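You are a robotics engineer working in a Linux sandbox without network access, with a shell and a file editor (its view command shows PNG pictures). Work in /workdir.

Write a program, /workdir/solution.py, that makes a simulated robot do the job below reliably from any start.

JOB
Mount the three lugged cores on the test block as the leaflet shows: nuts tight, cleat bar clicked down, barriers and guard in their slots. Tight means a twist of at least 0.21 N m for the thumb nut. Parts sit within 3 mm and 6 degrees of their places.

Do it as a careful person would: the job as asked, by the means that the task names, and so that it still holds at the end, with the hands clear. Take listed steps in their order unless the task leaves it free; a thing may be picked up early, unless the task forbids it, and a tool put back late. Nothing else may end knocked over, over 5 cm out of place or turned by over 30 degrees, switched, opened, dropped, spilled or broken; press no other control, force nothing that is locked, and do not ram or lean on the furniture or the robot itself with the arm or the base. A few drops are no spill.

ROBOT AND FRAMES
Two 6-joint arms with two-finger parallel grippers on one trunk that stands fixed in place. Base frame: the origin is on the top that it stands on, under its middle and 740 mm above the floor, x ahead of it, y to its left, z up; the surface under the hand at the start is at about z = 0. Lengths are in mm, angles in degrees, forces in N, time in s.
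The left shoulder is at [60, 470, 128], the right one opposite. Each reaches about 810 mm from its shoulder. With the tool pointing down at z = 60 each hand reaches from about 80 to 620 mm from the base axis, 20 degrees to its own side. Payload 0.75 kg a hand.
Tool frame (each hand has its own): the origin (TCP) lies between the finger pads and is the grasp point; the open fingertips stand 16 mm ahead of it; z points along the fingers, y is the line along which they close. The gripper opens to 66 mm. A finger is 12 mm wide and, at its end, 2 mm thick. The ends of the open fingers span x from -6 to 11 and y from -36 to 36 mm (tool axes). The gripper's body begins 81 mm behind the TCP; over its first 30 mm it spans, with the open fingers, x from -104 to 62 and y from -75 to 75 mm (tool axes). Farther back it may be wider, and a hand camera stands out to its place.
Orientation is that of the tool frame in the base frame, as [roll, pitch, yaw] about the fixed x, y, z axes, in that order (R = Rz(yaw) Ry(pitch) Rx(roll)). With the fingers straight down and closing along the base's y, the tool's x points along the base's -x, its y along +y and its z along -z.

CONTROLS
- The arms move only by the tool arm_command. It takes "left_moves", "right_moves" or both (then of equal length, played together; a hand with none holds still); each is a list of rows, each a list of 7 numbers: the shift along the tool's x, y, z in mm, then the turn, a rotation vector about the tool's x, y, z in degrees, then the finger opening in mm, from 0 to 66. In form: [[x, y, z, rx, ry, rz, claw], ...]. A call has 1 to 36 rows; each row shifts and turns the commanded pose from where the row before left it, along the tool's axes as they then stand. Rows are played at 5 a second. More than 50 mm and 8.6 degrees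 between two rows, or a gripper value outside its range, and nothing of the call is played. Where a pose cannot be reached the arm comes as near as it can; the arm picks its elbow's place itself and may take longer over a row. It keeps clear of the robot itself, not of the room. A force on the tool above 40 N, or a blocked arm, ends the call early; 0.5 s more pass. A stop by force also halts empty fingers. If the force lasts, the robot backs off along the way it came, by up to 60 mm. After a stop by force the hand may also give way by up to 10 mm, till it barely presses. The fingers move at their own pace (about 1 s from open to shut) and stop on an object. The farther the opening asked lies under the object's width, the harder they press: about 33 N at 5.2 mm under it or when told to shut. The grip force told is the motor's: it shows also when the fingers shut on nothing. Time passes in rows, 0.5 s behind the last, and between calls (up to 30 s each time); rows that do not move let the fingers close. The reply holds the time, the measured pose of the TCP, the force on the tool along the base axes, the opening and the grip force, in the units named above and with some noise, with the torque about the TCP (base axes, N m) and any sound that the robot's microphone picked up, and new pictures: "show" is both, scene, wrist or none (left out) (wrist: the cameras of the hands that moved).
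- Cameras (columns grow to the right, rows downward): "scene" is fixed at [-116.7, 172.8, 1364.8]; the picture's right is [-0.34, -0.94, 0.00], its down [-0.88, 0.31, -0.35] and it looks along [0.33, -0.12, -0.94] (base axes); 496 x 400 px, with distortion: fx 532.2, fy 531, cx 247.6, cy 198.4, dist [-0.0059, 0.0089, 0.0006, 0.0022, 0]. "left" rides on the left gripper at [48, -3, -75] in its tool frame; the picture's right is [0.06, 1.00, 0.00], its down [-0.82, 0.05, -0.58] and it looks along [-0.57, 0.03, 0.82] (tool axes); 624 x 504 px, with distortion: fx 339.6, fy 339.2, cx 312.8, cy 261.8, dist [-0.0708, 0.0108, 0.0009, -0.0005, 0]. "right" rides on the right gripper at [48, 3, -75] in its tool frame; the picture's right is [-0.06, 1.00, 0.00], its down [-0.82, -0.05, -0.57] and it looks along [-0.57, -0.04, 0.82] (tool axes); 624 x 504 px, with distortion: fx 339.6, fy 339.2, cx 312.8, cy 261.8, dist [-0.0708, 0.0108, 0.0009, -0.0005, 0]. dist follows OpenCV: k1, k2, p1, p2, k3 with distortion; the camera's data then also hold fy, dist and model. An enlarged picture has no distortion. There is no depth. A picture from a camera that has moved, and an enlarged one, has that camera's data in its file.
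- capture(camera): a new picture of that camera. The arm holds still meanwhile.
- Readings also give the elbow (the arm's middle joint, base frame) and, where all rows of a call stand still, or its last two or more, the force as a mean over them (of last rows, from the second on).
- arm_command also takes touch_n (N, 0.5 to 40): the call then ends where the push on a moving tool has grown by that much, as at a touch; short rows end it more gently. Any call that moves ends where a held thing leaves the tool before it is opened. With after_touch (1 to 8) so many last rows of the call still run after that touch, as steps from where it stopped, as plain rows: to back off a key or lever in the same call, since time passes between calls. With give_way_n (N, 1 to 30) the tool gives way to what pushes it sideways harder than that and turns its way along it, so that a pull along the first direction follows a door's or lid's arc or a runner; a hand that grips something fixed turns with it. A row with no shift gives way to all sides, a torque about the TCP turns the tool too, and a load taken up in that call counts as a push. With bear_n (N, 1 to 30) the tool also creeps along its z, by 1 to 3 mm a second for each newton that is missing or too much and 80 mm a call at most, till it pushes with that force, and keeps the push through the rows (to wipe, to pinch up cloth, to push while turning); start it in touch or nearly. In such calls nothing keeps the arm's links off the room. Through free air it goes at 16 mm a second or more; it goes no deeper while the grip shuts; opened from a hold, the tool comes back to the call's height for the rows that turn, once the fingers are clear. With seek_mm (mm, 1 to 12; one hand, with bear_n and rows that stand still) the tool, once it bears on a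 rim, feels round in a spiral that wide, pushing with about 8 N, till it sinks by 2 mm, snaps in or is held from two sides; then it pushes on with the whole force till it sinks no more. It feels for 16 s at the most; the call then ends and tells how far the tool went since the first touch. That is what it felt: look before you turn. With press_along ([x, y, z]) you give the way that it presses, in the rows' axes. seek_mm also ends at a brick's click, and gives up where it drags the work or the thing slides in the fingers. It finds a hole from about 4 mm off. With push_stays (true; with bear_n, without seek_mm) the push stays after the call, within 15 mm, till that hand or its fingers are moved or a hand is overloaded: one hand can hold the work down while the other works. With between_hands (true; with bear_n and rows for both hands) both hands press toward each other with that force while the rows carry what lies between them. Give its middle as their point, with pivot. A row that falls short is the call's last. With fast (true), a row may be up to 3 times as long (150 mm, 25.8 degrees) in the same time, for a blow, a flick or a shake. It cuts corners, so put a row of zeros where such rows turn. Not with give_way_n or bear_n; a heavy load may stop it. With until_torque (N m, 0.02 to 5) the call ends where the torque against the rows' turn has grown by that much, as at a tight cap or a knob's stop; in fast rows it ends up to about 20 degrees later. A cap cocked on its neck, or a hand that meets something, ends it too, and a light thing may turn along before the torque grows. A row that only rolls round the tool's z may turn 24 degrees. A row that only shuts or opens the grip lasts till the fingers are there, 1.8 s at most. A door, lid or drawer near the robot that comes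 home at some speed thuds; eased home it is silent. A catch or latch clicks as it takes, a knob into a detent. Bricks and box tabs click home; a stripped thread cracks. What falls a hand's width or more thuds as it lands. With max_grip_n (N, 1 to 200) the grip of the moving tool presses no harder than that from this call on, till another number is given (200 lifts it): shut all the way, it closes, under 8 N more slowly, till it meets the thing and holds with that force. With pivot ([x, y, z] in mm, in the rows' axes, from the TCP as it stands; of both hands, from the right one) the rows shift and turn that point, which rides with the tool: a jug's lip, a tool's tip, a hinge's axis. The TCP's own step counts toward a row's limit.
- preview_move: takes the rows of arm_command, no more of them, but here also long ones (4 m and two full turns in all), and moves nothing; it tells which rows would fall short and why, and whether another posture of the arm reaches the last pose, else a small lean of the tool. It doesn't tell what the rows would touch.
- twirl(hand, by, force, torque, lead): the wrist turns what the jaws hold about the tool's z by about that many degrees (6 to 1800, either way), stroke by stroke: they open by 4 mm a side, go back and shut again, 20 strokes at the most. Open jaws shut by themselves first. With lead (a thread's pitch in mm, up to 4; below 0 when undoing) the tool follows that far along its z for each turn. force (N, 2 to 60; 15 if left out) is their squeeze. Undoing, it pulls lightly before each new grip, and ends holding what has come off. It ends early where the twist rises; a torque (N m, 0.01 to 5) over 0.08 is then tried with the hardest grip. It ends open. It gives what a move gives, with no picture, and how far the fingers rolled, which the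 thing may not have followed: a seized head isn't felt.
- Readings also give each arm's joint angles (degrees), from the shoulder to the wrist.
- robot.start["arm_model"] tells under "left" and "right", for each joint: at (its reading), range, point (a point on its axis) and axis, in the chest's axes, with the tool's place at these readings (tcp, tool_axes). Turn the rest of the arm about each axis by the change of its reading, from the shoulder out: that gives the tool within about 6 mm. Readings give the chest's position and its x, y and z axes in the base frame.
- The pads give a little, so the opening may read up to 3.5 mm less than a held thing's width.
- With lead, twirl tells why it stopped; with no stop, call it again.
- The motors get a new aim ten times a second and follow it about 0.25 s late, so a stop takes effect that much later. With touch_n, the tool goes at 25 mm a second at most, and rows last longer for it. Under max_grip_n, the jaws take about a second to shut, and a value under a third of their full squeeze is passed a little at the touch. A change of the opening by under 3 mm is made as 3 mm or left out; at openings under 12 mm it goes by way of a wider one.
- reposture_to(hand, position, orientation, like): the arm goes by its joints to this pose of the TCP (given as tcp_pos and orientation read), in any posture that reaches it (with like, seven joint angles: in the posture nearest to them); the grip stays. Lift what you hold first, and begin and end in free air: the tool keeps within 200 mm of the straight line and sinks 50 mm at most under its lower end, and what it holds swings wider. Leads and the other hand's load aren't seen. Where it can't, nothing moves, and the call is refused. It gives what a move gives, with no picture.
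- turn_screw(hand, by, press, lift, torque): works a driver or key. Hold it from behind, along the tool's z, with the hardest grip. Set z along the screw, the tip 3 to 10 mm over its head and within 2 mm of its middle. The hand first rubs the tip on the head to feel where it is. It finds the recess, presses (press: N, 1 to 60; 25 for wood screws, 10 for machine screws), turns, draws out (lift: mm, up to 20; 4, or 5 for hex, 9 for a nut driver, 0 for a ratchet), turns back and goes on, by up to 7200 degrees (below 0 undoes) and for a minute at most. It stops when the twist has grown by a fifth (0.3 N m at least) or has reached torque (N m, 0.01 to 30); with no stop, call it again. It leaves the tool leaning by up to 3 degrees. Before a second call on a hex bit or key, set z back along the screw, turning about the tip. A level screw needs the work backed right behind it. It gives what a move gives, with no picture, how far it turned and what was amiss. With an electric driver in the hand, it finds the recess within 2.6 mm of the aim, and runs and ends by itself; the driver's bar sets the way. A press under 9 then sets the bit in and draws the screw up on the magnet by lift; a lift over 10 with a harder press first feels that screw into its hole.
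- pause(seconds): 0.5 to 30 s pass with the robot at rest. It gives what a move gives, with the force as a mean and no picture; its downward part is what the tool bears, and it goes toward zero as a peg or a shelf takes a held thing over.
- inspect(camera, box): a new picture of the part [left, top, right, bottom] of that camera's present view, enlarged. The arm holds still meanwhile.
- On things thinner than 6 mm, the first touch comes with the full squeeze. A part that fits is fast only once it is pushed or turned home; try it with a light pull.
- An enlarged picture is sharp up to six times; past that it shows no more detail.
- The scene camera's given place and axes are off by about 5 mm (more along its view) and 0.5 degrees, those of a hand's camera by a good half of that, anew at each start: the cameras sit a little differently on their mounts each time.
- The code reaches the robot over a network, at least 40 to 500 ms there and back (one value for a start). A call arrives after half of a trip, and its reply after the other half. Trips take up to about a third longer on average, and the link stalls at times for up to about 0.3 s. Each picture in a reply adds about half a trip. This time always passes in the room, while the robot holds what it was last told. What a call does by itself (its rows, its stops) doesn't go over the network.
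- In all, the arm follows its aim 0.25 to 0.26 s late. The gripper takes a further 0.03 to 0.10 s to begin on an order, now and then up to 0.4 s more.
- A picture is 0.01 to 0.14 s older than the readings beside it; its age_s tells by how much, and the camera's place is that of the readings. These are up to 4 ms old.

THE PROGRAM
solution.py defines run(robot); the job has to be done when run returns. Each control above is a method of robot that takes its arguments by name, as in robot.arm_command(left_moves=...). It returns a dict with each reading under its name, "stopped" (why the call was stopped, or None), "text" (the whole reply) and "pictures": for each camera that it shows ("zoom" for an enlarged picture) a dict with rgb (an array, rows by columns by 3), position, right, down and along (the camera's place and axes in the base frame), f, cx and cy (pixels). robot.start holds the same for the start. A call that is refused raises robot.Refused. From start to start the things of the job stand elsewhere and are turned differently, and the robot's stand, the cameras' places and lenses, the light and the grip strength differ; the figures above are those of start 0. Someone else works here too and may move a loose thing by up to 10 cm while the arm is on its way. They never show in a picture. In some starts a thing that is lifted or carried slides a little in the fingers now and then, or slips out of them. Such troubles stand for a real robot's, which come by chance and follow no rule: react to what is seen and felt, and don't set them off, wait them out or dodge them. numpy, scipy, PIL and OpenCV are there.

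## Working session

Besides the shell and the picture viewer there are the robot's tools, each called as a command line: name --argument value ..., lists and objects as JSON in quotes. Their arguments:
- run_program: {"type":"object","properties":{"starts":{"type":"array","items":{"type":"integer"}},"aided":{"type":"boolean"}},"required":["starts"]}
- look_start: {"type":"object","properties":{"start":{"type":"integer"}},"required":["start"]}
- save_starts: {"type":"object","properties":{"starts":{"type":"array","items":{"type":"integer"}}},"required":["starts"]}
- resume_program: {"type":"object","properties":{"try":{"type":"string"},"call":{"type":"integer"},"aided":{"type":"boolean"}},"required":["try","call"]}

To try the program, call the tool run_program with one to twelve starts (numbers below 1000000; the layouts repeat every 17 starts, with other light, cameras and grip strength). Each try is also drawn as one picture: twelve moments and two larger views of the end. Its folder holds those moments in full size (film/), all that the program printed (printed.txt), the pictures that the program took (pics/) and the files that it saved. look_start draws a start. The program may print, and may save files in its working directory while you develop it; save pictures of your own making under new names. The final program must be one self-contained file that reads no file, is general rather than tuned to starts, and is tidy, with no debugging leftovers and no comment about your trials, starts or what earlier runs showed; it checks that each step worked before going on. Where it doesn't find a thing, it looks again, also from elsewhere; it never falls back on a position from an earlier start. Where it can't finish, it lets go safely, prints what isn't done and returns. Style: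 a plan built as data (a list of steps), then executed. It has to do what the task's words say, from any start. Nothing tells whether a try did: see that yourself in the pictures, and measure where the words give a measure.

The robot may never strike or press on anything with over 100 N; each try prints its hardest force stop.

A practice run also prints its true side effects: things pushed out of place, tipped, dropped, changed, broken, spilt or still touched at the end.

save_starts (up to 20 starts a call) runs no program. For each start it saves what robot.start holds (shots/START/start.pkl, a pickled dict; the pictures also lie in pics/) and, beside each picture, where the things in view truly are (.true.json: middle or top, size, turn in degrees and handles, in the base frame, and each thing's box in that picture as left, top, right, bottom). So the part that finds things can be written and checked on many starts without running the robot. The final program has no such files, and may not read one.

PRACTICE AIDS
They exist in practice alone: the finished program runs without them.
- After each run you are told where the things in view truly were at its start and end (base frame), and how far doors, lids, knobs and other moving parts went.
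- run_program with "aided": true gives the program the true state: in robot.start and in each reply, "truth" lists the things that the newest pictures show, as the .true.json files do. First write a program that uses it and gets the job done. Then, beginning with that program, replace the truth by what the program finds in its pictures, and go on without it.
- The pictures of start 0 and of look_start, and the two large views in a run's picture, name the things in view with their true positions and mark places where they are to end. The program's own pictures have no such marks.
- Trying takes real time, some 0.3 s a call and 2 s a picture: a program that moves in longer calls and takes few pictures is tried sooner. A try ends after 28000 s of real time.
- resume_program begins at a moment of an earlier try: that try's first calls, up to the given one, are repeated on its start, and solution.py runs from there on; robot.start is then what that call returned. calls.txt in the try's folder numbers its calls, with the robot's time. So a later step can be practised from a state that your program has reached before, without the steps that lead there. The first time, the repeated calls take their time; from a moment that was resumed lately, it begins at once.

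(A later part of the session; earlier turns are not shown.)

```bash
cd /workdir; cat src/h_bench.py src/i_routes.py
```

```text
# ---------------------------------------------------------------------------------------- bench

def views_of(point, pitches, rolls=(0,)):
    """Ways to look down on a spot from all round, so that it lies at a point of the tool's frame."""
    return [Grasp(turn(2, yaw) @ DOWN @ turn(0, roll) @ turn(1, pitch) @ inverse(shift(*point)), OPEN,
                  (abs(pitch) + abs(roll)) / 30)
            for yaw, pitch, roll in grid(np.arange(0, 360, 30), pitches, rolls)]


PART_VIEWS = views_of((-45, 0, 140), (0, -18, 18, 36))
WIDE_VIEWS = views_of((-130, 0, 260), (0, -18, 18))
BLOCK_VIEWS = views_of((-65, 0, 180), (-14, 0, 14, 28), (-16, 0, 16))
SIDE_VIEWS = views_of((-65, 0, 190), (-32, -22, 56, 66))
ON_TABLE = sureness((5, 5, 1.2), (0.7, 0.7, 5))


class Bench:
    """What is known about the things on the table, and the looks and moves that find it out."""

    def __init__(self, robot):
        self.robot = robot
        self.hands = [Hand(robot, side) for side in ("left", "right")]
        self.block = self.leaflet = None
        self.scene_error = np.eye(4)
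        self.parts = [Part(kind) for kind in KINDS for _ in range(kind.count)]
        self.surveyed = False

    def things(self, *without):
        """Shapes and poses of what is known to be on the table."""
        things = [(BLOCK, self.block), (LEAFLET, self.leaflet)]
        things += [(part.kind.shape, part.pose) for part in self.parts if part not in without]
        return [(shape, pose) for shape, pose in things if pose is not None]

    def obstacles(self, *without, also=()):
        bodies = [(np.eye(4), STAND)] + [(pose, shape.bulk) for shape, pose in self.things(*without)]
        if not self.surveyed:
            bodies.append((np.eye(4), np.array([[(*TABLE_LOW, 0), (*TABLE_HIGH, 95)]])))
        return solids([*bodies, *also])

    # Moving about

    def other(self, hand):
        return self.hands[hand is self.hands[0]]

    def move(self, hand, tool):
        goal = hand.joints_for(tool)
        if goal is None:
            raise Trouble(f"the {hand.side} arm can't reach that far")
        other = self.other(hand)
        obstacles = self.obstacles(also=other.bodies(other.joints, other.width))
        if not hand.follow(find_way(hand, goal, obstacles)):
            raise Trouble(f"the {hand.side} arm was stopped on its way")

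    def park(self, hand):
        rest = shift(270, 490 * hand.sign, 270) @ DOWN
        if gap(hand.tool, rest)[0] > 40:
            self.move(hand, rest)

    def travel(self, hand, tool):
        self.park(self.other(hand))
        self.move(hand, tool)

    def view(self, point, views=PART_VIEWS, unlike=()):
        """A picture of a point by the hand that gets there best, from elsewhere than some other pictures."""
        obstacles, options = self.obstacles(), []
        for hand, view in itertools.product(self.hands, views):
            reach = rate_reach(hand, view, shift(*point), obstacles, 0)
            if reach.cost < np.inf and not hand.held:
                way = np.linalg.norm(hand.joints_for(reach.tool) - hand.joints) / 400
                alike = sum(5 * ramp(gap(reach.tool @ hand.eye, other.pose)[0], 170, 0) for other in unlike)
                options.append((view.cost + reach.cost + way + alike, hand, reach.tool))
        if not options:
            return None
        _, hand, tool = min(options, key=lambda option: option[0])
        hand.opening = OPEN
        self.travel(hand, tool)
        return hand.look()

    def view_beside(self, holder, point):
        """The other hand's picture of what a hand holds, seen along its pinch as nearly as can be."""
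        hand, bodies = self.other(holder), holder.bodies(holder.joints, holder.width)
        obstacles, options = self.obstacles(also=bodies), []
        for view in SIDE_VIEWS:
            tool = shift(*point) @ view.pose
            joints = hand.joints_for(tool)
            if joints is not None and hand.leeway(joints) > 4 and room_at(hand, joints, obstacles) > 30:
                sight = unit(point - (tool @ hand.eye)[:3, 3])
                near = unit(point - hand.shoulder) @ sight
                options.append((abs(sight @ holder.tool[:3, 1]) + 0.5 * near, tool))
        if not options:
            return None
        hand.opening = OPEN
        self.move(hand, max(options, key=lambda option: option[0])[1])
        picture = hand.look()
        self.park(hand)
        for pose, boxes in bodies:
            picture.hide(apply(pose, corners_of(boxes)))
        return picture

    def overview(self):
        """The scene camera's picture, with the arms out of the way and masked."""
        for hand in self.hands:
            self.park(hand)
        picture = Picture(self.robot.capture(camera="scene")["pictures"]["scene"])
        picture.pose = self.scene_error @ picture.pose
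        picture.hide(corners_of(STAND))
        for hand in self.hands:
            for pose, boxes in hand.bodies(hand.joints, hand.width):
                picture.hide(apply(pose, corners_of(boxes)))
        picture.table = picture.table_colour()
        return picture

    # The block

    def prepare(self):
        """Finds the leaflet and the block, and calibrates both arms and all cameras on the block."""
        scene, yaws = self.overview(), np.arange(0, 360, 4)
        score, leaflet = find_shape(LEAFLET, scene, (-400, -500), (850, 500), 8, yaws)[0]
        self.leaflet = leaflet if score > 0.6 else None
        for _, block in find_shape(BLOCK, scene, (80, -400), (560, 400), 6, yaws, count=3):
            if self.calibrate(block):
                self.scene_error = shift(*(self.block - block)[:3, 3])
                self.leaflet = None if self.leaflet is None else self.scene_error @ leaflet
                return
        raise Trouble("the test block wasn't found")

    def calibrate(self, block):
        calibration = Calibration(self.hands, block)
        for hand in self.hands:
            picture = Picture(self.robot.start["pictures"][hand.side])
            picture.pose = hand.eye
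            fingers = fingers_shape(self.robot.start[f"{hand.side}_grip_width"])
            fit = fit_shape(fingers, [picture], np.eye(4), sureness(2.5, 0.25), (28, 20, 12, 6, 3, 2))
            if fit.share > 0.6:
                calibration.add(hand, picture, fit, of_block=False)
        for hand in self.hands:
            tried, good = [], 0
            while good < 6 and len(tried) < 3 + 2 * good:
                self.travel(hand, self.next_block_view(hand, calibration.block, tried))
                tried.append(hand.joints)
                picture = hand.look()
                fit = self.sight_block(picture, calibration.block)
                if fit.share > 0.5 and fit.met > 90:
                    calibration.add(hand, picture, fit)
                    calibration.solve()
                    good += 1
            if good < 4:
                return False
        self.block = calibration.block
        return True

    def next_block_view(self, hand, block, tried):
        """The easiest view of the block at first, then the one that differs most from those tried."""
        obstacles, options = self.obstacles(), []
        for view in BLOCK_VIEWS:
            tool = block @ shift(z=20) @ view.pose
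            joints = hand.joints_for(tool)
            if joints is None or hand.leeway(joints) < 5 or abs(joints[5]) > 130:
                continue
            if room_at(hand, joints, obstacles) > 35:
                novelty = [np.linalg.norm((joints - other) * (2, 2, 2, 1, 1, 0.5)) for other in tried]
                options.append((min(novelty, default=-view.cost - abs(joints[5]) / 200), tool))
        if not options:
            raise Trouble(f"the {hand.side} arm can't get a view of the block")
        return max(options, key=lambda option: option[0])[1]

    @staticmethod
    def sight_block(picture, guess):
        """Fits the block to a hand camera's picture, which may be some centimetres off."""
        middle, yaws = guess[:2, 3], yaw_of(guess) + np.arange(-12, 13, 3)
        starts = guess, find_shape(BLOCK, picture, middle - 60, middle + 60, 4, yaws)[0][1]
        fits = [fit_shape(BLOCK, [picture], start, sureness(20, 5), reaches) for start in starts
                for reaches in ((20, 14, 10, 7, 5, 3, 2), (10, 7, 5, 3, 2))]
        return max(fits, key=lambda fit: fit.met)

    def block_in(self, picture, *others):
        """The block's pose as a hand camera sees it from there, which cancels the arm's own errors."""
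        fit = fit_shape(BLOCK, [picture], self.block, sureness(0.8, 0.2), (6, 4, 3, 2), [*self.things()[1:], *others])
        return fit.pose if fit.share > 0.45 and fit.met > 12 else self.block

    # The parts

    def slots(self):
        """The poses that a barrier has in the slots of the holder and of the block."""
        stands = [(part.pose, (-HOLDER_SLOT, HOLDER_SLOT), 0) for part in self.parts if part.kind is HOLDER]
        stands.append((self.block, (-INNER_SLOT, INNER_SLOT, -OUTER_SLOT, OUTER_SLOT), STUD_Y))
        return [pose @ shift(x, y, SLOT_FLOOR) for pose, xs, y in stands if pose is not None for x in xs]

    def movable(self):
        """The loose parts that may be put elsewhere on the table."""
        return [part for part in self.parts
                if part.pose is not None and not part.mounted and part.kind not in (HOLDER, BARRIER)]

    def is_taken(self, pose, part, kind):
        """Whether another part of that kind is known to be there."""
        return any(other is not part and other.kind is kind and other.pose is not None
                   and gap(other.pose, pose)[0] < 22 for other in self.parts)

    def spot(self, part, picture, guess, radius=30):
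        """The part's pose in a hand camera's picture, or None if it isn't near the guess."""
        kind, middle, starts = part.kind, guess[:2, 3], [guess]
        if kind is not BARRIER:
            found = find_shape(kind.shape, picture, middle - radius, middle + radius, 3, kind.yaws, count=2)
            starts += [pose @ alike for score, pose in found if score > 0.3 for alike in (np.eye(4), *kind.lookalikes)]
        fits = [fit_shape(kind.shape, [picture], start, ON_TABLE, (10, 6, 4, 3, 2), self.things(part))
                for start in starts if not self.is_taken(start, part, kind)]
        best = max(filter(kind.accepts, fits), key=lambda fit: fit.merit, default=None)
        return best and best.pose

    def find(self, part, guesses):
        """Looks closely at one guess after another, until one turns out to be the part."""
        for guess in guesses:
            picture = None if self.is_taken(guess, part, part.kind) else self.view(guess[:3, 3] + (0, 0, 10))
            pose = picture and self.spot(part, picture, guess)
            if pose is not None and gap(pose, guess)[0] > 30:
                picture = self.view(pose[:3, 3] + (0, 0, 10))
                pose = picture and self.spot(part, picture, pose)
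            if pose is not None:
                part.pose = pose
                return
        part.pose = None

    def blobs(self, part, pictures, low, high):
        """Patches that have a part's paint and don't belong to anything known."""
        known = [apply(pose, corners_of(BLOCK_PAINTS if shape is BLOCK else shape.bulk))
                 for shape, pose in self.things(part)]
        pictures = [picture.without(np.vstack([corners_of(STAND), *known])) for picture in pictures]
        return pictures, paint_blobs(part.kind.fallen.shape, pictures, low, high)

    def find_fallen(self, part, point, tries=2):
        """Finds a part that may lie in any way near a point, from three sides."""
        kind, pictures, part.pose = part.kind, [], None
        for _ in range(3):
            pictures += filter(None, [self.view(point, unlike=pictures)])
        masked, blobs = self.blobs(part, pictures, (*point[:2] - 110, 2), (*point[:2] + 110, 110)) if pictures else ((), ())
        for blob in blobs[:2]:
            starts = poses_on_blob(kind.fallen.shape, masked, blob, kind.fallen.rests)
            fit = fit_anyhow(kind.fallen.shape, pictures, starts, self.things(part))
            pose = right_way_up(kind, fit.pose)
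            if fit.share > 0.8 * kind.least_share and fit.met > 70 and not self.is_taken(pose, part, kind):
                part.pose, part.fallen = grounded(kind, pose), not self.stands_well(kind, pose)
                break
        middle = blobs[0][1].mean(0) if blobs else point
        if part.pose is not None:
            middle = apply(part.pose, kind.middle)
        if tries > 1 and np.linalg.norm((middle - point)[:2]) > 45:
            self.find_fallen(part, middle, tries - 1)

    def stands_well(self, kind, pose):
        """Whether a part is upright on the table, or a barrier in a slot."""
        if kind is BARRIER:
            return tilt_of(pose) < 4 and any(gap(pose, slot)[0] < 5 for slot in self.slots())
        return tilt_of(pose) < 4 and abs(pose[2, 3]) < 4

    def look_again(self, part):
        part.last_seen = apply(part.pose, part.kind.middle)
        if part.fallen:
            self.find_fallen(part, part.last_seen)
        else:
            self.find(part, [part.pose])

    def search(self, picture, tried):
        """Follows up what looks like the missing parts in a wide picture: upright at first, then fallen."""
        if self.leaflet is not None:
            picture.hide(apply(self.leaflet, corners_of(LEAFLET.bulk)))
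        for kind in KINDS:
            missing = [part for part in self.missing() if part.kind is kind and not part.fallen]
            if missing:
                guesses = iter(self.slots() if kind is BARRIER else self.hunt(kind, picture))
                for part in missing:
                    self.find(part, guesses)
        for part in self.missing():
            if part.last_seen is not None and part.kind.fallen:
                blobs = self.blobs(part, [picture], (*TABLE_LOW, 16), (*TABLE_HIGH, 16))[1]
                points = sorted((points.mean(0) for _, points in blobs), key=lambda p: np.linalg.norm(p - part.last_seen))
                for point in [point for point in points if np.linalg.norm(point - part.last_seen) < 400][:3]:
                    if part.pose is None and all(np.linalg.norm(point - other) > 40 for other in tried):
                        tried.append(point)
                        self.find_fallen(part, point)

    def missing(self):
        return [part for part in self.parts if part.pose is None]

    def hunt(self, kind, picture):
        """Likely poses of a kind of part; those that lie on other known things come last."""
        found = find_shape(kind.shape, picture, TABLE_LOW, TABLE_HIGH, 4, kind.yaws, count=4 * kind.count + 2)
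        others = solids([(pose, shape.bulk) for shape, pose in self.things() if shape is not LEAFLET])
        ranked = [(score - 0.3 * (clearance(solids([(pose, kind.shape.boxes)]), others) < -2), pose)
                  for score, pose in found if score > kind.least_score]
        return [pose for _, pose in sorted(ranked, key=lambda item: -item[0])]

    def take_stock(self, needed):
        """Finds the parts that are missing or no longer where they were."""
        scene, picture, tried = self.overview(), None, []
        for part in self.parts:
            if not part.mounted and part.pose is not None and (part.doubtful or not still_there(part, scene)):
                self.look_again(part)
            part.doubtful = False
        self.search(scene, tried)
        lost = [(*part.last_seen[:2], 0) for part in self.missing() if part.last_seen is not None]
        for point in [*lost, *lost, self.block[:3, 3], *SWEEP]:
            if not any(part.kind is needed or part.fallen or not self.surveyed for part in self.missing()):
                break
            picture = self.view(point, WIDE_VIEWS, unlike=[picture] if picture else ())
            if picture:
                self.search(picture, tried)
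        for part in self.missing():
            part.last_seen = self.block[:3, 3] if part.last_seen is None else part.last_seen
        self.surveyed = True


def right_way_up(kind, pose):
    """A barrier is the same either way up."""
    return pose @ shift(z=2 * kind.middle[2]) @ turn(0, 180) if kind is BARRIER and pose[2, 2] < 0 else pose


def grounded(kind, pose):
    """A pose that was measured as about touching the table, put exactly so."""
    lowest = kind.fallen.shape.heights(pose)[0]
    return shift(z=-lowest) @ pose if lowest < 3.5 else pose


def still_there(part, scene):
    """Whether the scene picture shows a loose part where it was, or doesn't show that place."""
    middle, yaws = part.pose[:2, 3], yaw_of(part.pose) + np.array([-6, 0, 6])
    scores, shown = paint_scores(part.kind.shape, scene, middle - 12, middle + 12, 3, yaws, part.pose[2, 3])
    return part.fallen or shown.min() < 0.7 or scores.max() > 0.7 * part.kind.least_score


SWEEP = [(x, side * y, 0) for side in (1, -1)
         for x, y in ((380, 560), (520, 330), (280, 330), (100, 220), (200, 0), (470, 80))]


# --------------------------------------------------------------------------------------- routes

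RELAY_COST = 1.6


@dataclass
class Leg:
    """One carry of a part by one hand."""
    hand: Hand
    grasp: Grasp
    pick: Reach
    drop: Reach
    last: bool = True

    @property
    def cost(self):
        return self.pick.cost + self.drop.cost


def resting(pose):
    """A pose that was measured as about flat on the table, put exactly so."""
    return level(*pose[:2, 3], 0, yaw_of(pose)) if abs(pose[2, 3]) < 4 and tilt_of(pose) < 3 else pose


def reaches_at(part, place, holds, obstacles):
    """For each hand and grasp that can get at the part at a place, how it does so."""
    rated = {(hand, grasp): best_reach(hand, part.kind, grasp, place, obstacles, LIFT) for hand, grasp in holds}
    for hold, reach in rated.items():
        reach.cost += (hold[1].cost + part.failed_holds.count(hold)) / 2
    return {hold: reach for hold, reach in rated.items() if reach.cost < np.inf}


def least_cost(reaches):
    return min((reach.cost for reach in reaches.values()), default=np.inf)


def likeliest(reaches, count=5):
    """The best few holds of each hand."""
    ranked = sorted(reaches, key=lambda hold: reaches[hold].cost)
    return [hold for i, hold in enumerate(ranked) if sum(other[0] is hold[0] for other in ranked[:i]) < count]


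def cheapest(picks, drops):
    return min((Leg(*hold, picks[hold], drops[hold]) for hold in picks if hold in drops),
               key=lambda leg: leg.cost, default=None)


def free_places(bench, part, obstacles, rest=np.eye(4)):
    """Costs and places for putting a part down for a while: a barrier on edge in a slot, all else on the table."""
    if part.kind is BARRIER and abs(rest[2, 0]) < 0.5:
        return [(0, slot @ turn(2, yaw) @ rest) for slot in bench.slots() for yaw in (0, 180)[:1 + (rest[2, 2] < 0.5)]
                if not bench.is_taken(slot, part if part.fallen else None, BARRIER)]
    bulk, places = part.kind.shape.outer_box, []
    yaws = np.arange(0, part.kind.period if rest[2, 2] > 0.99 else 360, 30)
    for x, y, yaw in grid(np.arange(130, 470, 40), np.arange(-520, 521, 40), yaws):
        place = level(x, y, 0, yaw) @ rest
        if np.all(abs(apply(place, corners_of(bulk))[..., :2]) < (485, 560)):
            room = clearance(solids([(place, bulk)]), obstacles, 90)
            if room > 12:
                crowded = ramp(room, 25 + 0.6 * bulk[..., 2].max() + 30 * part.fallen, 12)
                places.append((gap(place, part.pose)[0] / 1000 + 1.5 * crowded, place))
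    return sorted(places, key=lambda item: item[0])


def holds_at(part, spots, holds, obstacles):
    """The holds that will do at one of a few slots, or somewhere on the open table."""
    if len(spots) < 20:
        return {hold for _, spot in spots for hold in reaches_at(part, spot, holds, obstacles)}
    places = part.kind.turns(spots[0][1])
    return {(hand, grasp) for hand, grasp in holds
            if any(is_from_above(place @ grasp.pose, grasp.width + 8) for place in places)}


def righting_leg(bench, part, obstacles, taken):
    """The carry that leaves a fallen part most nearly upright, at a place where it can be turned on."""
    holds, better = list(itertools.product(bench.hands, part.kind.fallen.grasps)), []
    picks = reaches_at(part, part.pose, holds, obstacles)
    for reach in picks.values():
        reach.cost += 3 * (1 + reach.tool[2, 2])
    for rest in part.kind.fallen.rests if picks else ():
        spots = free_places(bench, part, taken, shift(z=5 * (0.1 < abs(rest[2, 2]) < 0.99)) @ rest)
        usable, legs = holds_at(part, spots, holds, obstacles), []
        firsts = likeliest({hold: picks[hold] for hold in picks if hold in usable}, 12)
        onward = next((usable & earlier for earlier in better if usable & earlier), ())
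        for cost, spot in spots[:900] if firsts else ():
            leg = cheapest(picks, reaches_at(part, spot, firsts, obstacles))
            if leg and onward:
                cost += least_cost(reaches_at(part, spot, onward, obstacles))
            if leg and cost < np.inf:
                legs.append((cost + leg.cost, leg))
            if len(legs) == 25:
                break
        if legs:
            return replace(min(legs, key=lambda item: item[0])[1], last=False)
        better.append(usable)
    raise Trouble(f"neither hand can get at the fallen {part.kind.name}", patience=2)


def next_leg(bench, part, place, keep_clear=()):
    """The first carry on the best route to a place, or with no place given, to any free one."""
    obstacles, holds = bench.obstacles(part), list(itertools.product(bench.hands, part.kind.grasps))
    taken = bench.obstacles(part, also=[(bench.block, WORK_ROOM), *keep_clear])
    if part.fallen:
        return righting_leg(bench, part, obstacles, taken)
    picks = reaches_at(part, resting(part.pose), holds, obstacles)
    drops = {} if place is None else reaches_at(part, place, [h for h in holds if h[1].cost < ROUGH], obstacles)
    best = cheapest(picks, drops)
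    least, firsts, seconds = best.cost if best else np.inf, likeliest(picks), likeliest(drops)
    bound = sum(min((reach.cost + grasp.cost / 2 for (_, grasp), reach in reaches.items()), default=np.inf)
                for reaches in ([picks] if place is None else [picks, drops]))
    if least <= bound + RELAY_COST + 0.3:
        firsts = []
    for rest, spot in free_places(bench, part, taken) if firsts else ():
        rest += RELAY_COST
        if least <= bound + rest + 0.3:
            break
        if place is not None:
            second = cheapest(reaches_at(part, spot, seconds, obstacles), drops)
            rest += second.cost if second else np.inf
        first = cheapest(picks, reaches_at(part, spot, firsts, obstacles)) if rest < least else None
        if first and first.cost + rest < least:
            best, least, first.last = first, first.cost + rest, place is None
    if best is None:
        raise Trouble(f"neither hand can bring the {part.kind.name} there", patience=2)
    return best


def in_the_way_of(bench, part):
    """A loose part that lies too close for the fingers to get at this one well, if there is any."""
    grasps, worth = (part.kind.fallen.grasps, 10) if part.fallen else (part.kind.grasps, RELAY_COST - 0.8)
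    holds = list(itertools.product(bench.hands, grasps))

    def cost(*without):
        return least_cost(reaches_at(part, resting(part.pose), holds, bench.obstacles(part, *without)))

    near = [other for other in bench.movable() if other is not part and gap(other.pose, part.pose)[0] < 230]
    costs = {None: cost()}
    if costs[None] > worth:
        costs.update({other: cost(other) + worth for other in near})
    return min(costs, key=costs.get)
```

```bash
cd /workdir; cat src/j_handling.py src/j_tighten.py src/k_job.py
```

```text
# ------------------------------------------------------------------------------------- handling

JUST_GRIPPED = sureness((0.8, 0.5, 0.6), (1.2, 2, 1.2))
SLID = sureness((10, 0.6, 10), (2, 25, 2))
FROM_ASIDE = sureness((2.5, 0.8, 2), (0.5, 6, 0.5))
SLIDES = [shift(x, 0, z + 10) @ turn(1, pitch) @ shift(z=-10)
          for x, z, pitch in grid((-9, -4, 0, 4, 9), (0, 5), (-30, -18, -8, 0, 8, 18, 30))]


def misplacement(kind, pose, place):
    """By how many mm the part's middle, and by how many degrees the part, is off a place."""
    pose = kind.nearest_turn(pose, place)
    return np.linalg.norm(apply(pose, kind.middle) - apply(place, kind.middle)), gap(pose, place)[1]


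class Carry:
    """Takes a part along one leg of its route.

    The hand's own camera follows how the part sits in the fingers. Where that isn't enough, the
    other hand's camera measures the part against the block, and the difference is kept as a bias.
    """

    def __init__(self, bench, part, leg):
        self.bench, self.part, self.kind = bench, part, part.kind
        self.leg, self.hand, self.grasp = leg, leg.hand, leg.grasp
        self.place = self.on_block = None
        self.bias = np.eye(4)
        self.edge_on = self.kind is BARRIER and self.grasp.width < 6

    def run(self):
        try:
            self.pick_up()
            self.set_down(self.leg.drop.place)
        except Trouble:
            self.part.failed_holds.append((self.hand, self.grasp))
            self.put_back()
            raise
        finally:
            if self.part.pose is None and not self.hand.held:
                self.part.fallen, self.part.last_seen = True, self.hand.tool[:3, 3] * (1, 1, 0)
            self.let_go()

    @property
    def hold(self):
        return self.hand.held[1] @ self.bias

    @property
    def pose(self):
        return self.hand.tool @ self.hold

    @property
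    def height(self):
        return self.hand.tool[2, 3] - self.tool_at(0)[2, 3]

    # Picking up

    def pick_up(self):
        hand, place, opening = self.hand, self.leg.pick.place, self.leg.pick.opening
        hand.opening = OPEN
        self.bench.travel(hand, shift(z=LIFT) @ place @ self.grasp.pose)
        place = self.sight_part(place, (12, 8, 5, 3, 2))
        clear = self.height_with_room(place @ self.grasp.pose, opening)
        hand.glide(shift(z=clear + 8) @ place @ self.grasp.pose)
        place = self.sight_part(place, (6, 4, 3, 2))
        tool, hand.opening = place @ self.grasp.pose, opening
        hand.glide(shift(z=clear) @ tool, 5)
        hand.settle(shift(z=clear) @ tool, within=0.7, degrees=1.5)
        to_the_table = self.part.fallen and height_over_table(tool, opening) < 2
        if not hand.lower_to(tool[2, 3] - 1.5 * to_the_table):
            raise Trouble(f"the fingers met something on the way to the {self.kind.name}")
        hand.grip(0)
        if not -4.5 < hand.width - self.grasp.width < 2.5 or hand.width < 1.2:
            self.part.doubtful = True
            raise Trouble(f"the fingers didn't close on the {self.kind.name}")
        off = between(hand.tool, tool) * ((1, 0, 1, 0, 1, 0) if self.edge_on else (1, 0, 1, 1, 1, 1))
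        hand.held, self.part.pose = (self.part, to_pose(off) @ inverse(self.grasp.pose)), None
        if not (hand.rise(self.kind.entry + 4, 4) and hand.rise(LIFT - self.kind.entry - 4)):
            raise Trouble(f"the {self.kind.name} didn't come up")
        self.sight_hold(hand.look(), fresh=True)

    def height_with_room(self, tool, opening):
        """How far above a grasp the fingers have room to be lined up."""
        obstacles, boxes = self.bench.obstacles(), gripper_boxes(round(opening))
        heights = np.arange(self.kind.clear, LIFT - 8, 5)
        return next((z for z in heights if clearance(solids([(shift(z=z) @ tool, boxes)]), obstacles) > 7), heights[-1])

    def sight_part(self, place, reaches):
        """Where the part lies, as seen from just above; if it has moved, the route is given up."""
        part, kind = self.part, self.kind
        prior = seen_from(ON_TABLE, inverse(place) @ shift(*apply(place, kind.middle)))
        fit = fit_shape(kind.edges_at(place), [self.hand.look()], place, prior, reaches, self.bench.things(part))
        if fit.share < (0.65 if part.fallen else 0.8) * kind.least_share or max(misplacement(kind, fit.pose, place)) > 9:
            part.doubtful = True
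            raise Trouble(f"the {kind.name} is no longer where it was")
        part.pose = grounded(kind, fit.pose) if part.fallen else fit.pose
        seen = kind.nearest_turn(part.pose, place)
        return seen if tilt_of(seen) > 3 else level(*seen[:3, 3], yaw_of(seen))

    # Looking at what is held

    def fit_held(self, picture, guess, sure, reaches):
        """Fits the part that is held; where it is poorly met, as if it had slid in the fingers."""
        hold, others = self.hold, self.bench.things(self.part)

        def fit_from(slide, sure, reaches):
            return fit_shape(self.kind.edges_at(guess), [picture], guess, seen_from(sure, inverse(hold)), reaches,
                             others, guess @ inverse(hold) @ slide @ hold)

        fit = fit_from(np.eye(4), sure, reaches)
        if fit.share < max(self.kind.least_share, 0.7):
            slid = max((fit_from(slide, SLID, (10, 6, 3, 2)) for slide in SLIDES), key=lambda fit: fit.merit)
            return slid if slid.share > fit.share + 0.15 else fit
        return fit

    def sight_hold(self, picture, fresh=False):
        """Checks how the part sits in the fingers; once known, that changes only on clear evidence."""
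        hand = self.hand
        if self.edge_on:
            return
        guess = hand.tool @ hand.held[1]
        fit = self.fit_held(picture, guess, JUST_GRIPPED, (12, 8, 5, 3, 2) if fresh else (4, 3, 2))
        if fit.share < 0.4 and not self.part.fallen:
            raise Trouble(f"the {self.kind.name} isn't in the fingers as it should be")
        if fit.share >= 0.4 and (fresh or fit.pixels_from(guess) > 0.8):
            hand.held = self.part, inverse(hand.tool) @ fit.pose

    def sight_both(self):
        """Measures the hold, and the place as this hand's camera sees it."""
        picture = self.hand.look()
        self.sight_hold(picture)
        if self.on_block is not None:
            self.place = self.bench.block_in(picture, (self.kind.shape, self.pose)) @ self.on_block

    def sight_from_aside(self):
        picture = self.bench.view_beside(self.hand, apply(self.pose, self.kind.middle))
        if picture is None:
            return
        guess = self.pose
        if self.on_block is not None:
            block = self.bench.block_in(picture, (self.kind.shape, guess))
            guess = block @ self.on_block @ inverse(self.place) @ guess
        fit = self.fit_held(picture, guess, FROM_ASIDE, (14, 10, 6, 4, 3, 2))
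        if self.kind.accepts(fit):
            self.bias = self.bias @ inverse(guess) @ fit.pose

    # Putting down

    def tool_at(self, height):
        """The tool's pose that has the part so high above its place."""
        return shift(z=height) @ self.place @ inverse(self.hold)

    def set_down(self, place):
        hand, on_block = self.hand, inverse(self.bench.block) @ place
        self.place, self.on_block = place, on_block if np.all(abs(on_block[:2, 3]) < (130, 95)) else None
        entry = self.kind.entry if self.kind.shape.heights(place)[0] > 9 or self.on_block is not None else 0
        self.bench.travel(hand, self.tool_at(LIFT))
        self.sight_both()
        for attempt in range(6):
            hand.glide(self.tool_at(entry + 16), 5)
            self.sight_both()
            if entry and self.kind in (GUARD, BARRIER):
                self.sight_from_aside()
            if self.go_in(entry):
                return
            hand.back_off(entry + 22 - self.height)
        raise Trouble(f"the {self.kind.name} doesn't go into its place")

    def go_in(self, entry):
        """Lines the part up just above where it meets the block, and lowers it; tells if it is home."""
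        hand = self.hand
        hand.glide(self.tool_at(entry + 7), 5)
        self.sight_both()
        hand.settle(self.tool_at(entry + 4.5), apply(self.hold, self.kind.lead), degrees=self.kind.yaw_play)
        if entry > 5:
            hand.sink(self.height - entry + 5)
            if self.height > entry - 2.5:
                hand.sink(3)
            if self.height > entry - 2:
                return False
        hand.lower_to(self.tool_at(-0.5)[2, 3])
        if self.kind is BAR and entry and not self.click_down():
            return False
        self.sight_both()
        short = np.clip(self.height, -2, 3 if entry > 12 else 1.5)
        mm, degrees = misplacement(self.kind, shift(z=-short) @ self.pose, self.place)
        return mm < 2.5 and degrees < 4 or not entry and mm < 10

    def click_down(self):
        """Presses ever harder, until the catches are heard to take."""
        return any("snap" in self.hand.press(newtons)["text"] for newtons in (18, 22, 26, 30, 30))

    def put_back(self):
        """Brings a part that is still held to where it came from, or else down onto what is under it."""
        try:
            if self.hand.held:
                self.set_down(self.leg.pick.place)
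        except Trouble:
            if self.hand.held:
                self.part.doubtful = True
                self.hand.rise(-self.pose[2, 3], 3, touch_n=12)

    def let_go(self):
        hand = self.hand
        if hand.held:
            self.part.pose, hand.held = self.pose, None
        if hand.opening == 0:
            hand.grip(min(self.leg.pick.opening, self.leg.drop.opening))
        hand.back_off()


# ----------------------------------------------------------------------------------- tightening

THREAD_LEAD, THREAD_LENGTH = 1.25, 7.0
TIGHT, LEAST_TIGHT = 0.33, 0.25


class Tightening:
    """Runs a nut down its stud in strokes about the stud's axis, the fingers staying clear of the lug."""

    def __init__(self, bench, nut, seat):
        self.bench, self.nut, self.seat = bench, nut, seat
        self.height = float(np.clip((inverse(seat) @ nut.pose)[2, 3], 0, THREAD_LENGTH))
        self.frictions = []
        obstacles = bench.obstacles(nut, *(part for part in bench.parts if part.mounted))
        options = itertools.product(bench.hands, NUT.grasps, range(0, 360, 15), (42, 30, 20))
        cost, self.hand, self.grasp, self.middle, self.sweep = min(
            ((self.rate(*option, obstacles), *option) for option in options), key=lambda rated: rated[0])
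        if cost == np.inf:
            raise Trouble("neither hand can turn the nut", patience=2)

    def rate(self, hand, grasp, middle, sweep, obstacles):
        if abs(middle % 180 - 90) + sweep > 72:
            return np.inf
        reaches = [rate_reach(hand, grasp, self.seat @ turn(2, middle + angle), obstacles, LIFT)
                   for angle in (-sweep, 0, sweep)]
        cost = max(reach.cost for reach in reaches)
        if cost == np.inf or np.ptp([hand.joints_for(reach.tool)[5] for reach in reaches]) > 180:
            return np.inf
        return cost + 2 * grasp.cost + 20 / sweep + abs(middle % 180 - 90) / 100

    def tool_at(self, angle, above=0.0):
        return self.seat @ level(0, 0, self.height + above, self.middle + angle) @ self.grasp.pose

    def swing(self, start, end, opening, **options):
        """Sets the fingers, then swings the hand about the stud."""
        hand, count = self.hand, int(abs(end - start) / 8) + 2
        path = [arm_joints(hand.shoulder, self.tool_at(angle)) for angle in np.linspace(start, end, count)[1:]]
        regrip, hand.opening = hand.opening != opening, opening
        return hand.follow(path, regrip, **options)

    def swing_back(self, start):
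        if not self.swing(start, self.sweep, self.grasp.width + 9):
            raise Trouble("the hand was stopped beside the nut")
        self.frictions.append(-self.hand.twist)

    def run(self):
        hand = self.hand
        self.approach()
        try:
            for _ in range(int(1.5 * 180 * THREAD_LENGTH / THREAD_LEAD / self.sweep)):
                free = self.swing(self.sweep, -self.sweep, 0, until_torque=0.14)
                if abs(hand.width - self.grasp.width + 2) > 4:
                    raise Trouble("the nut isn't between the fingers")
                angle = wrap(yaw_of(inverse(self.tool_at(0) @ inverse(self.grasp.pose))
                                    @ hand.tool @ inverse(self.grasp.pose)))
                self.height = max(self.height - THREAD_LEAD * (self.sweep - angle) / 360, 0)
                self.swing_back(angle)
                if not free and self.draw_tight():
                    return
            raise Trouble("the nut doesn't get tight")
        finally:
            hand.grip(self.grasp.width + 12)
            hand.back_off()
            self.nut.pose = self.seat @ shift(z=self.height)

    def approach(self):
        hand, on_block = self.hand, inverse(self.bench.block) @ self.seat
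        hand.opening = OPEN
        self.bench.travel(hand, self.tool_at(self.sweep, LIFT))
        hand.glide(self.tool_at(self.sweep, 26))
        self.seat = self.bench.block_in(hand.look()) @ on_block
        hand.opening = self.grasp.width + 12
        hand.glide(self.tool_at(self.sweep, NUT.clear), 5)
        hand.settle(self.tool_at(self.sweep, NUT.clear), inverse(self.grasp.pose)[:3, 3], degrees=3)
        if not hand.lower_to(self.tool_at(self.sweep)[2, 3]):
            raise Trouble("the fingers met something on the way to the nut")

    def draw_tight(self):
        """Turns on in small steps and feels the twist, less the joint's own friction."""
        twists = [0.0]
        for angle in np.arange(self.sweep, -self.sweep, -2.5):
            self.swing(angle, angle - 2.5, 0)
            twists.append(self.hand.twist - np.median(self.frictions))
            if np.mean(twists[-2:]) > TIGHT:
                return True
        if sorted(twists)[-3] > LEAST_TIGHT:
            return True
        self.swing_back(angle - 2.5)
        return False


# ------------------------------------------------------------------------------------------ job

@dataclass
class Step:
    """One of the leaflet's steps: a kind of part, its place on the block, and where it is let go."""
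    name: str
    kind: Kind
    place: np.ndarray
    above: float = 0.0


PLAN = [*(Step(f"{paint} core on its stud", CORES[paint], shift(x, STUD_Y - LUG_HOLE, SEAT_Z))
          for paint, x in PHASES.items()),
        *(Step(f"thumb nut tight on the {paint} core", NUT, shift(x, STUD_Y, SEAT_Z + LUG_THICKNESS), THREAD_LENGTH)
          for paint, x in PHASES.items()),
        Step("cleat bar clicked down", BAR, shift(0, SADDLE_Y, SADDLE_TOP)),
        Step("barrier between red and yellow", BARRIER, shift(-INNER_SLOT, STUD_Y, SLOT_FLOOR)),
        Step("barrier between yellow and blue", BARRIER, shift(INNER_SLOT, STUD_Y, SLOT_FLOOR)),
        Step("guard in its slots", GUARD, shift(0, STUD_Y, SLOT_FLOOR))]
ATTEMPTS = 10


def bring(bench, part, place, keep_clear=()):
    """Carries a part to a place, if need be by way of others; returns the hand that did so last."""
    for _ in range(7):
        leg = next_leg(bench, part, place, keep_clear)
        Carry(bench, part, leg).run()
        if leg.last:
            return leg.hand
        if part.fallen:
            bench.look_again(part)
            if part.pose is None:
                raise Trouble(f"the {part.kind.name} isn't where it was put down")
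            if place is None or is_near(part, place):
                return None
    raise Trouble(f"the {part.kind.name} doesn't get to its place")


def make_room(bench, part):
    """Puts aside what stands over the block, or in the way of the fingers at the part."""
    room = solids([(bench.block, WORK_ROOM)])
    for other in bench.movable():
        if other is not part and clearance(solids([(other.pose, other.kind.shape.bulk)]), room) < -8:
            bring(bench, other, None)
    other = in_the_way_of(bench, part)
    if other:
        bring(bench, other, None, [(part.pose, part.kind.shape.bulk + [[-75], [75]])])


def mount(bench, step):
    """Takes a step from wherever things stand to its end, and checks the result."""
    bench.take_stock(step.kind)
    place = bench.block @ step.place
    parts = [part for part in bench.parts if part.kind is step.kind and part.pose is not None and not part.mounted]
    if not parts:
        raise Trouble(f"the {step.kind.name} wasn't found", patience=2)
    part = min(parts, key=lambda part: gap(part.pose, place)[0])
    hand = None
    if not is_near(part, place, step.above):
        make_room(bench, part)
        hand = bring(bench, part, place @ shift(z=step.above))
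        if step.above:
            check(bench, hand, part, step.place @ shift(z=step.above))
    if step.kind is NUT:
        tightening = Tightening(bench, part, place)
        tightening.run()
        hand = tightening.hand
    check(bench, hand, part, step.place)
    part.mounted, part.fallen = True, False


def is_near(part, place, above=0.0):
    """Whether a part needs no carrying; the bar does, as only its click tells that it is home."""
    height = np.clip((inverse(place) @ part.pose)[2, 3], 0, above)
    mm, degrees = misplacement(part.kind, part.pose, place @ shift(z=height))
    return part.kind is not BAR and mm < 2.5 and degrees < 5


def check(bench, hand, part, on_block):
    """Measures how a part sits on the block, with the hand that has just left it if there is one."""
    if hand:
        hand.grip(OPEN)
    picture = hand.look() if hand else bench.view(apply(part.pose, part.kind.middle))
    block = bench.block_in(picture)
    fit = fit_shape(part.kind.shape, [picture], block @ inverse(bench.block) @ part.pose, sureness(1.2, 2),
                    (8, 5, 3, 2), bench.things(part))
    part.pose = bench.block @ inverse(block) @ fit.pose
    mm, degrees = misplacement(part.kind, fit.pose, block @ on_block)
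    if fit.share < 0.45 or mm > 2.6 or degrees > 5:
        part.doubtful = True
        raise Trouble(f"the {part.kind.name} doesn't sit in its place")


def carry_out(bench, step):
    """Tries a step until it is done, or until the same trouble has come up too often."""
    troubles = []
    while True:
        try:
            return mount(bench, step)
        except Trouble as trouble:
            troubles.append(str(trouble))
            if len(troubles) == ATTEMPTS or troubles.count(str(trouble)) == trouble.patience:
                raise


def run(robot):
    bench, left = Bench(robot), list(PLAN)
    try:
        bench.prepare()
        while left:
            carry_out(bench, left[0])
            left.pop(0)
    except (Trouble, robot.Refused) as trouble:
        print(f"Stopped: {trouble}. Not done: {'; '.join(step.name for step in left)}.")
    for hand in bench.hands:
        bench.park(hand)
```

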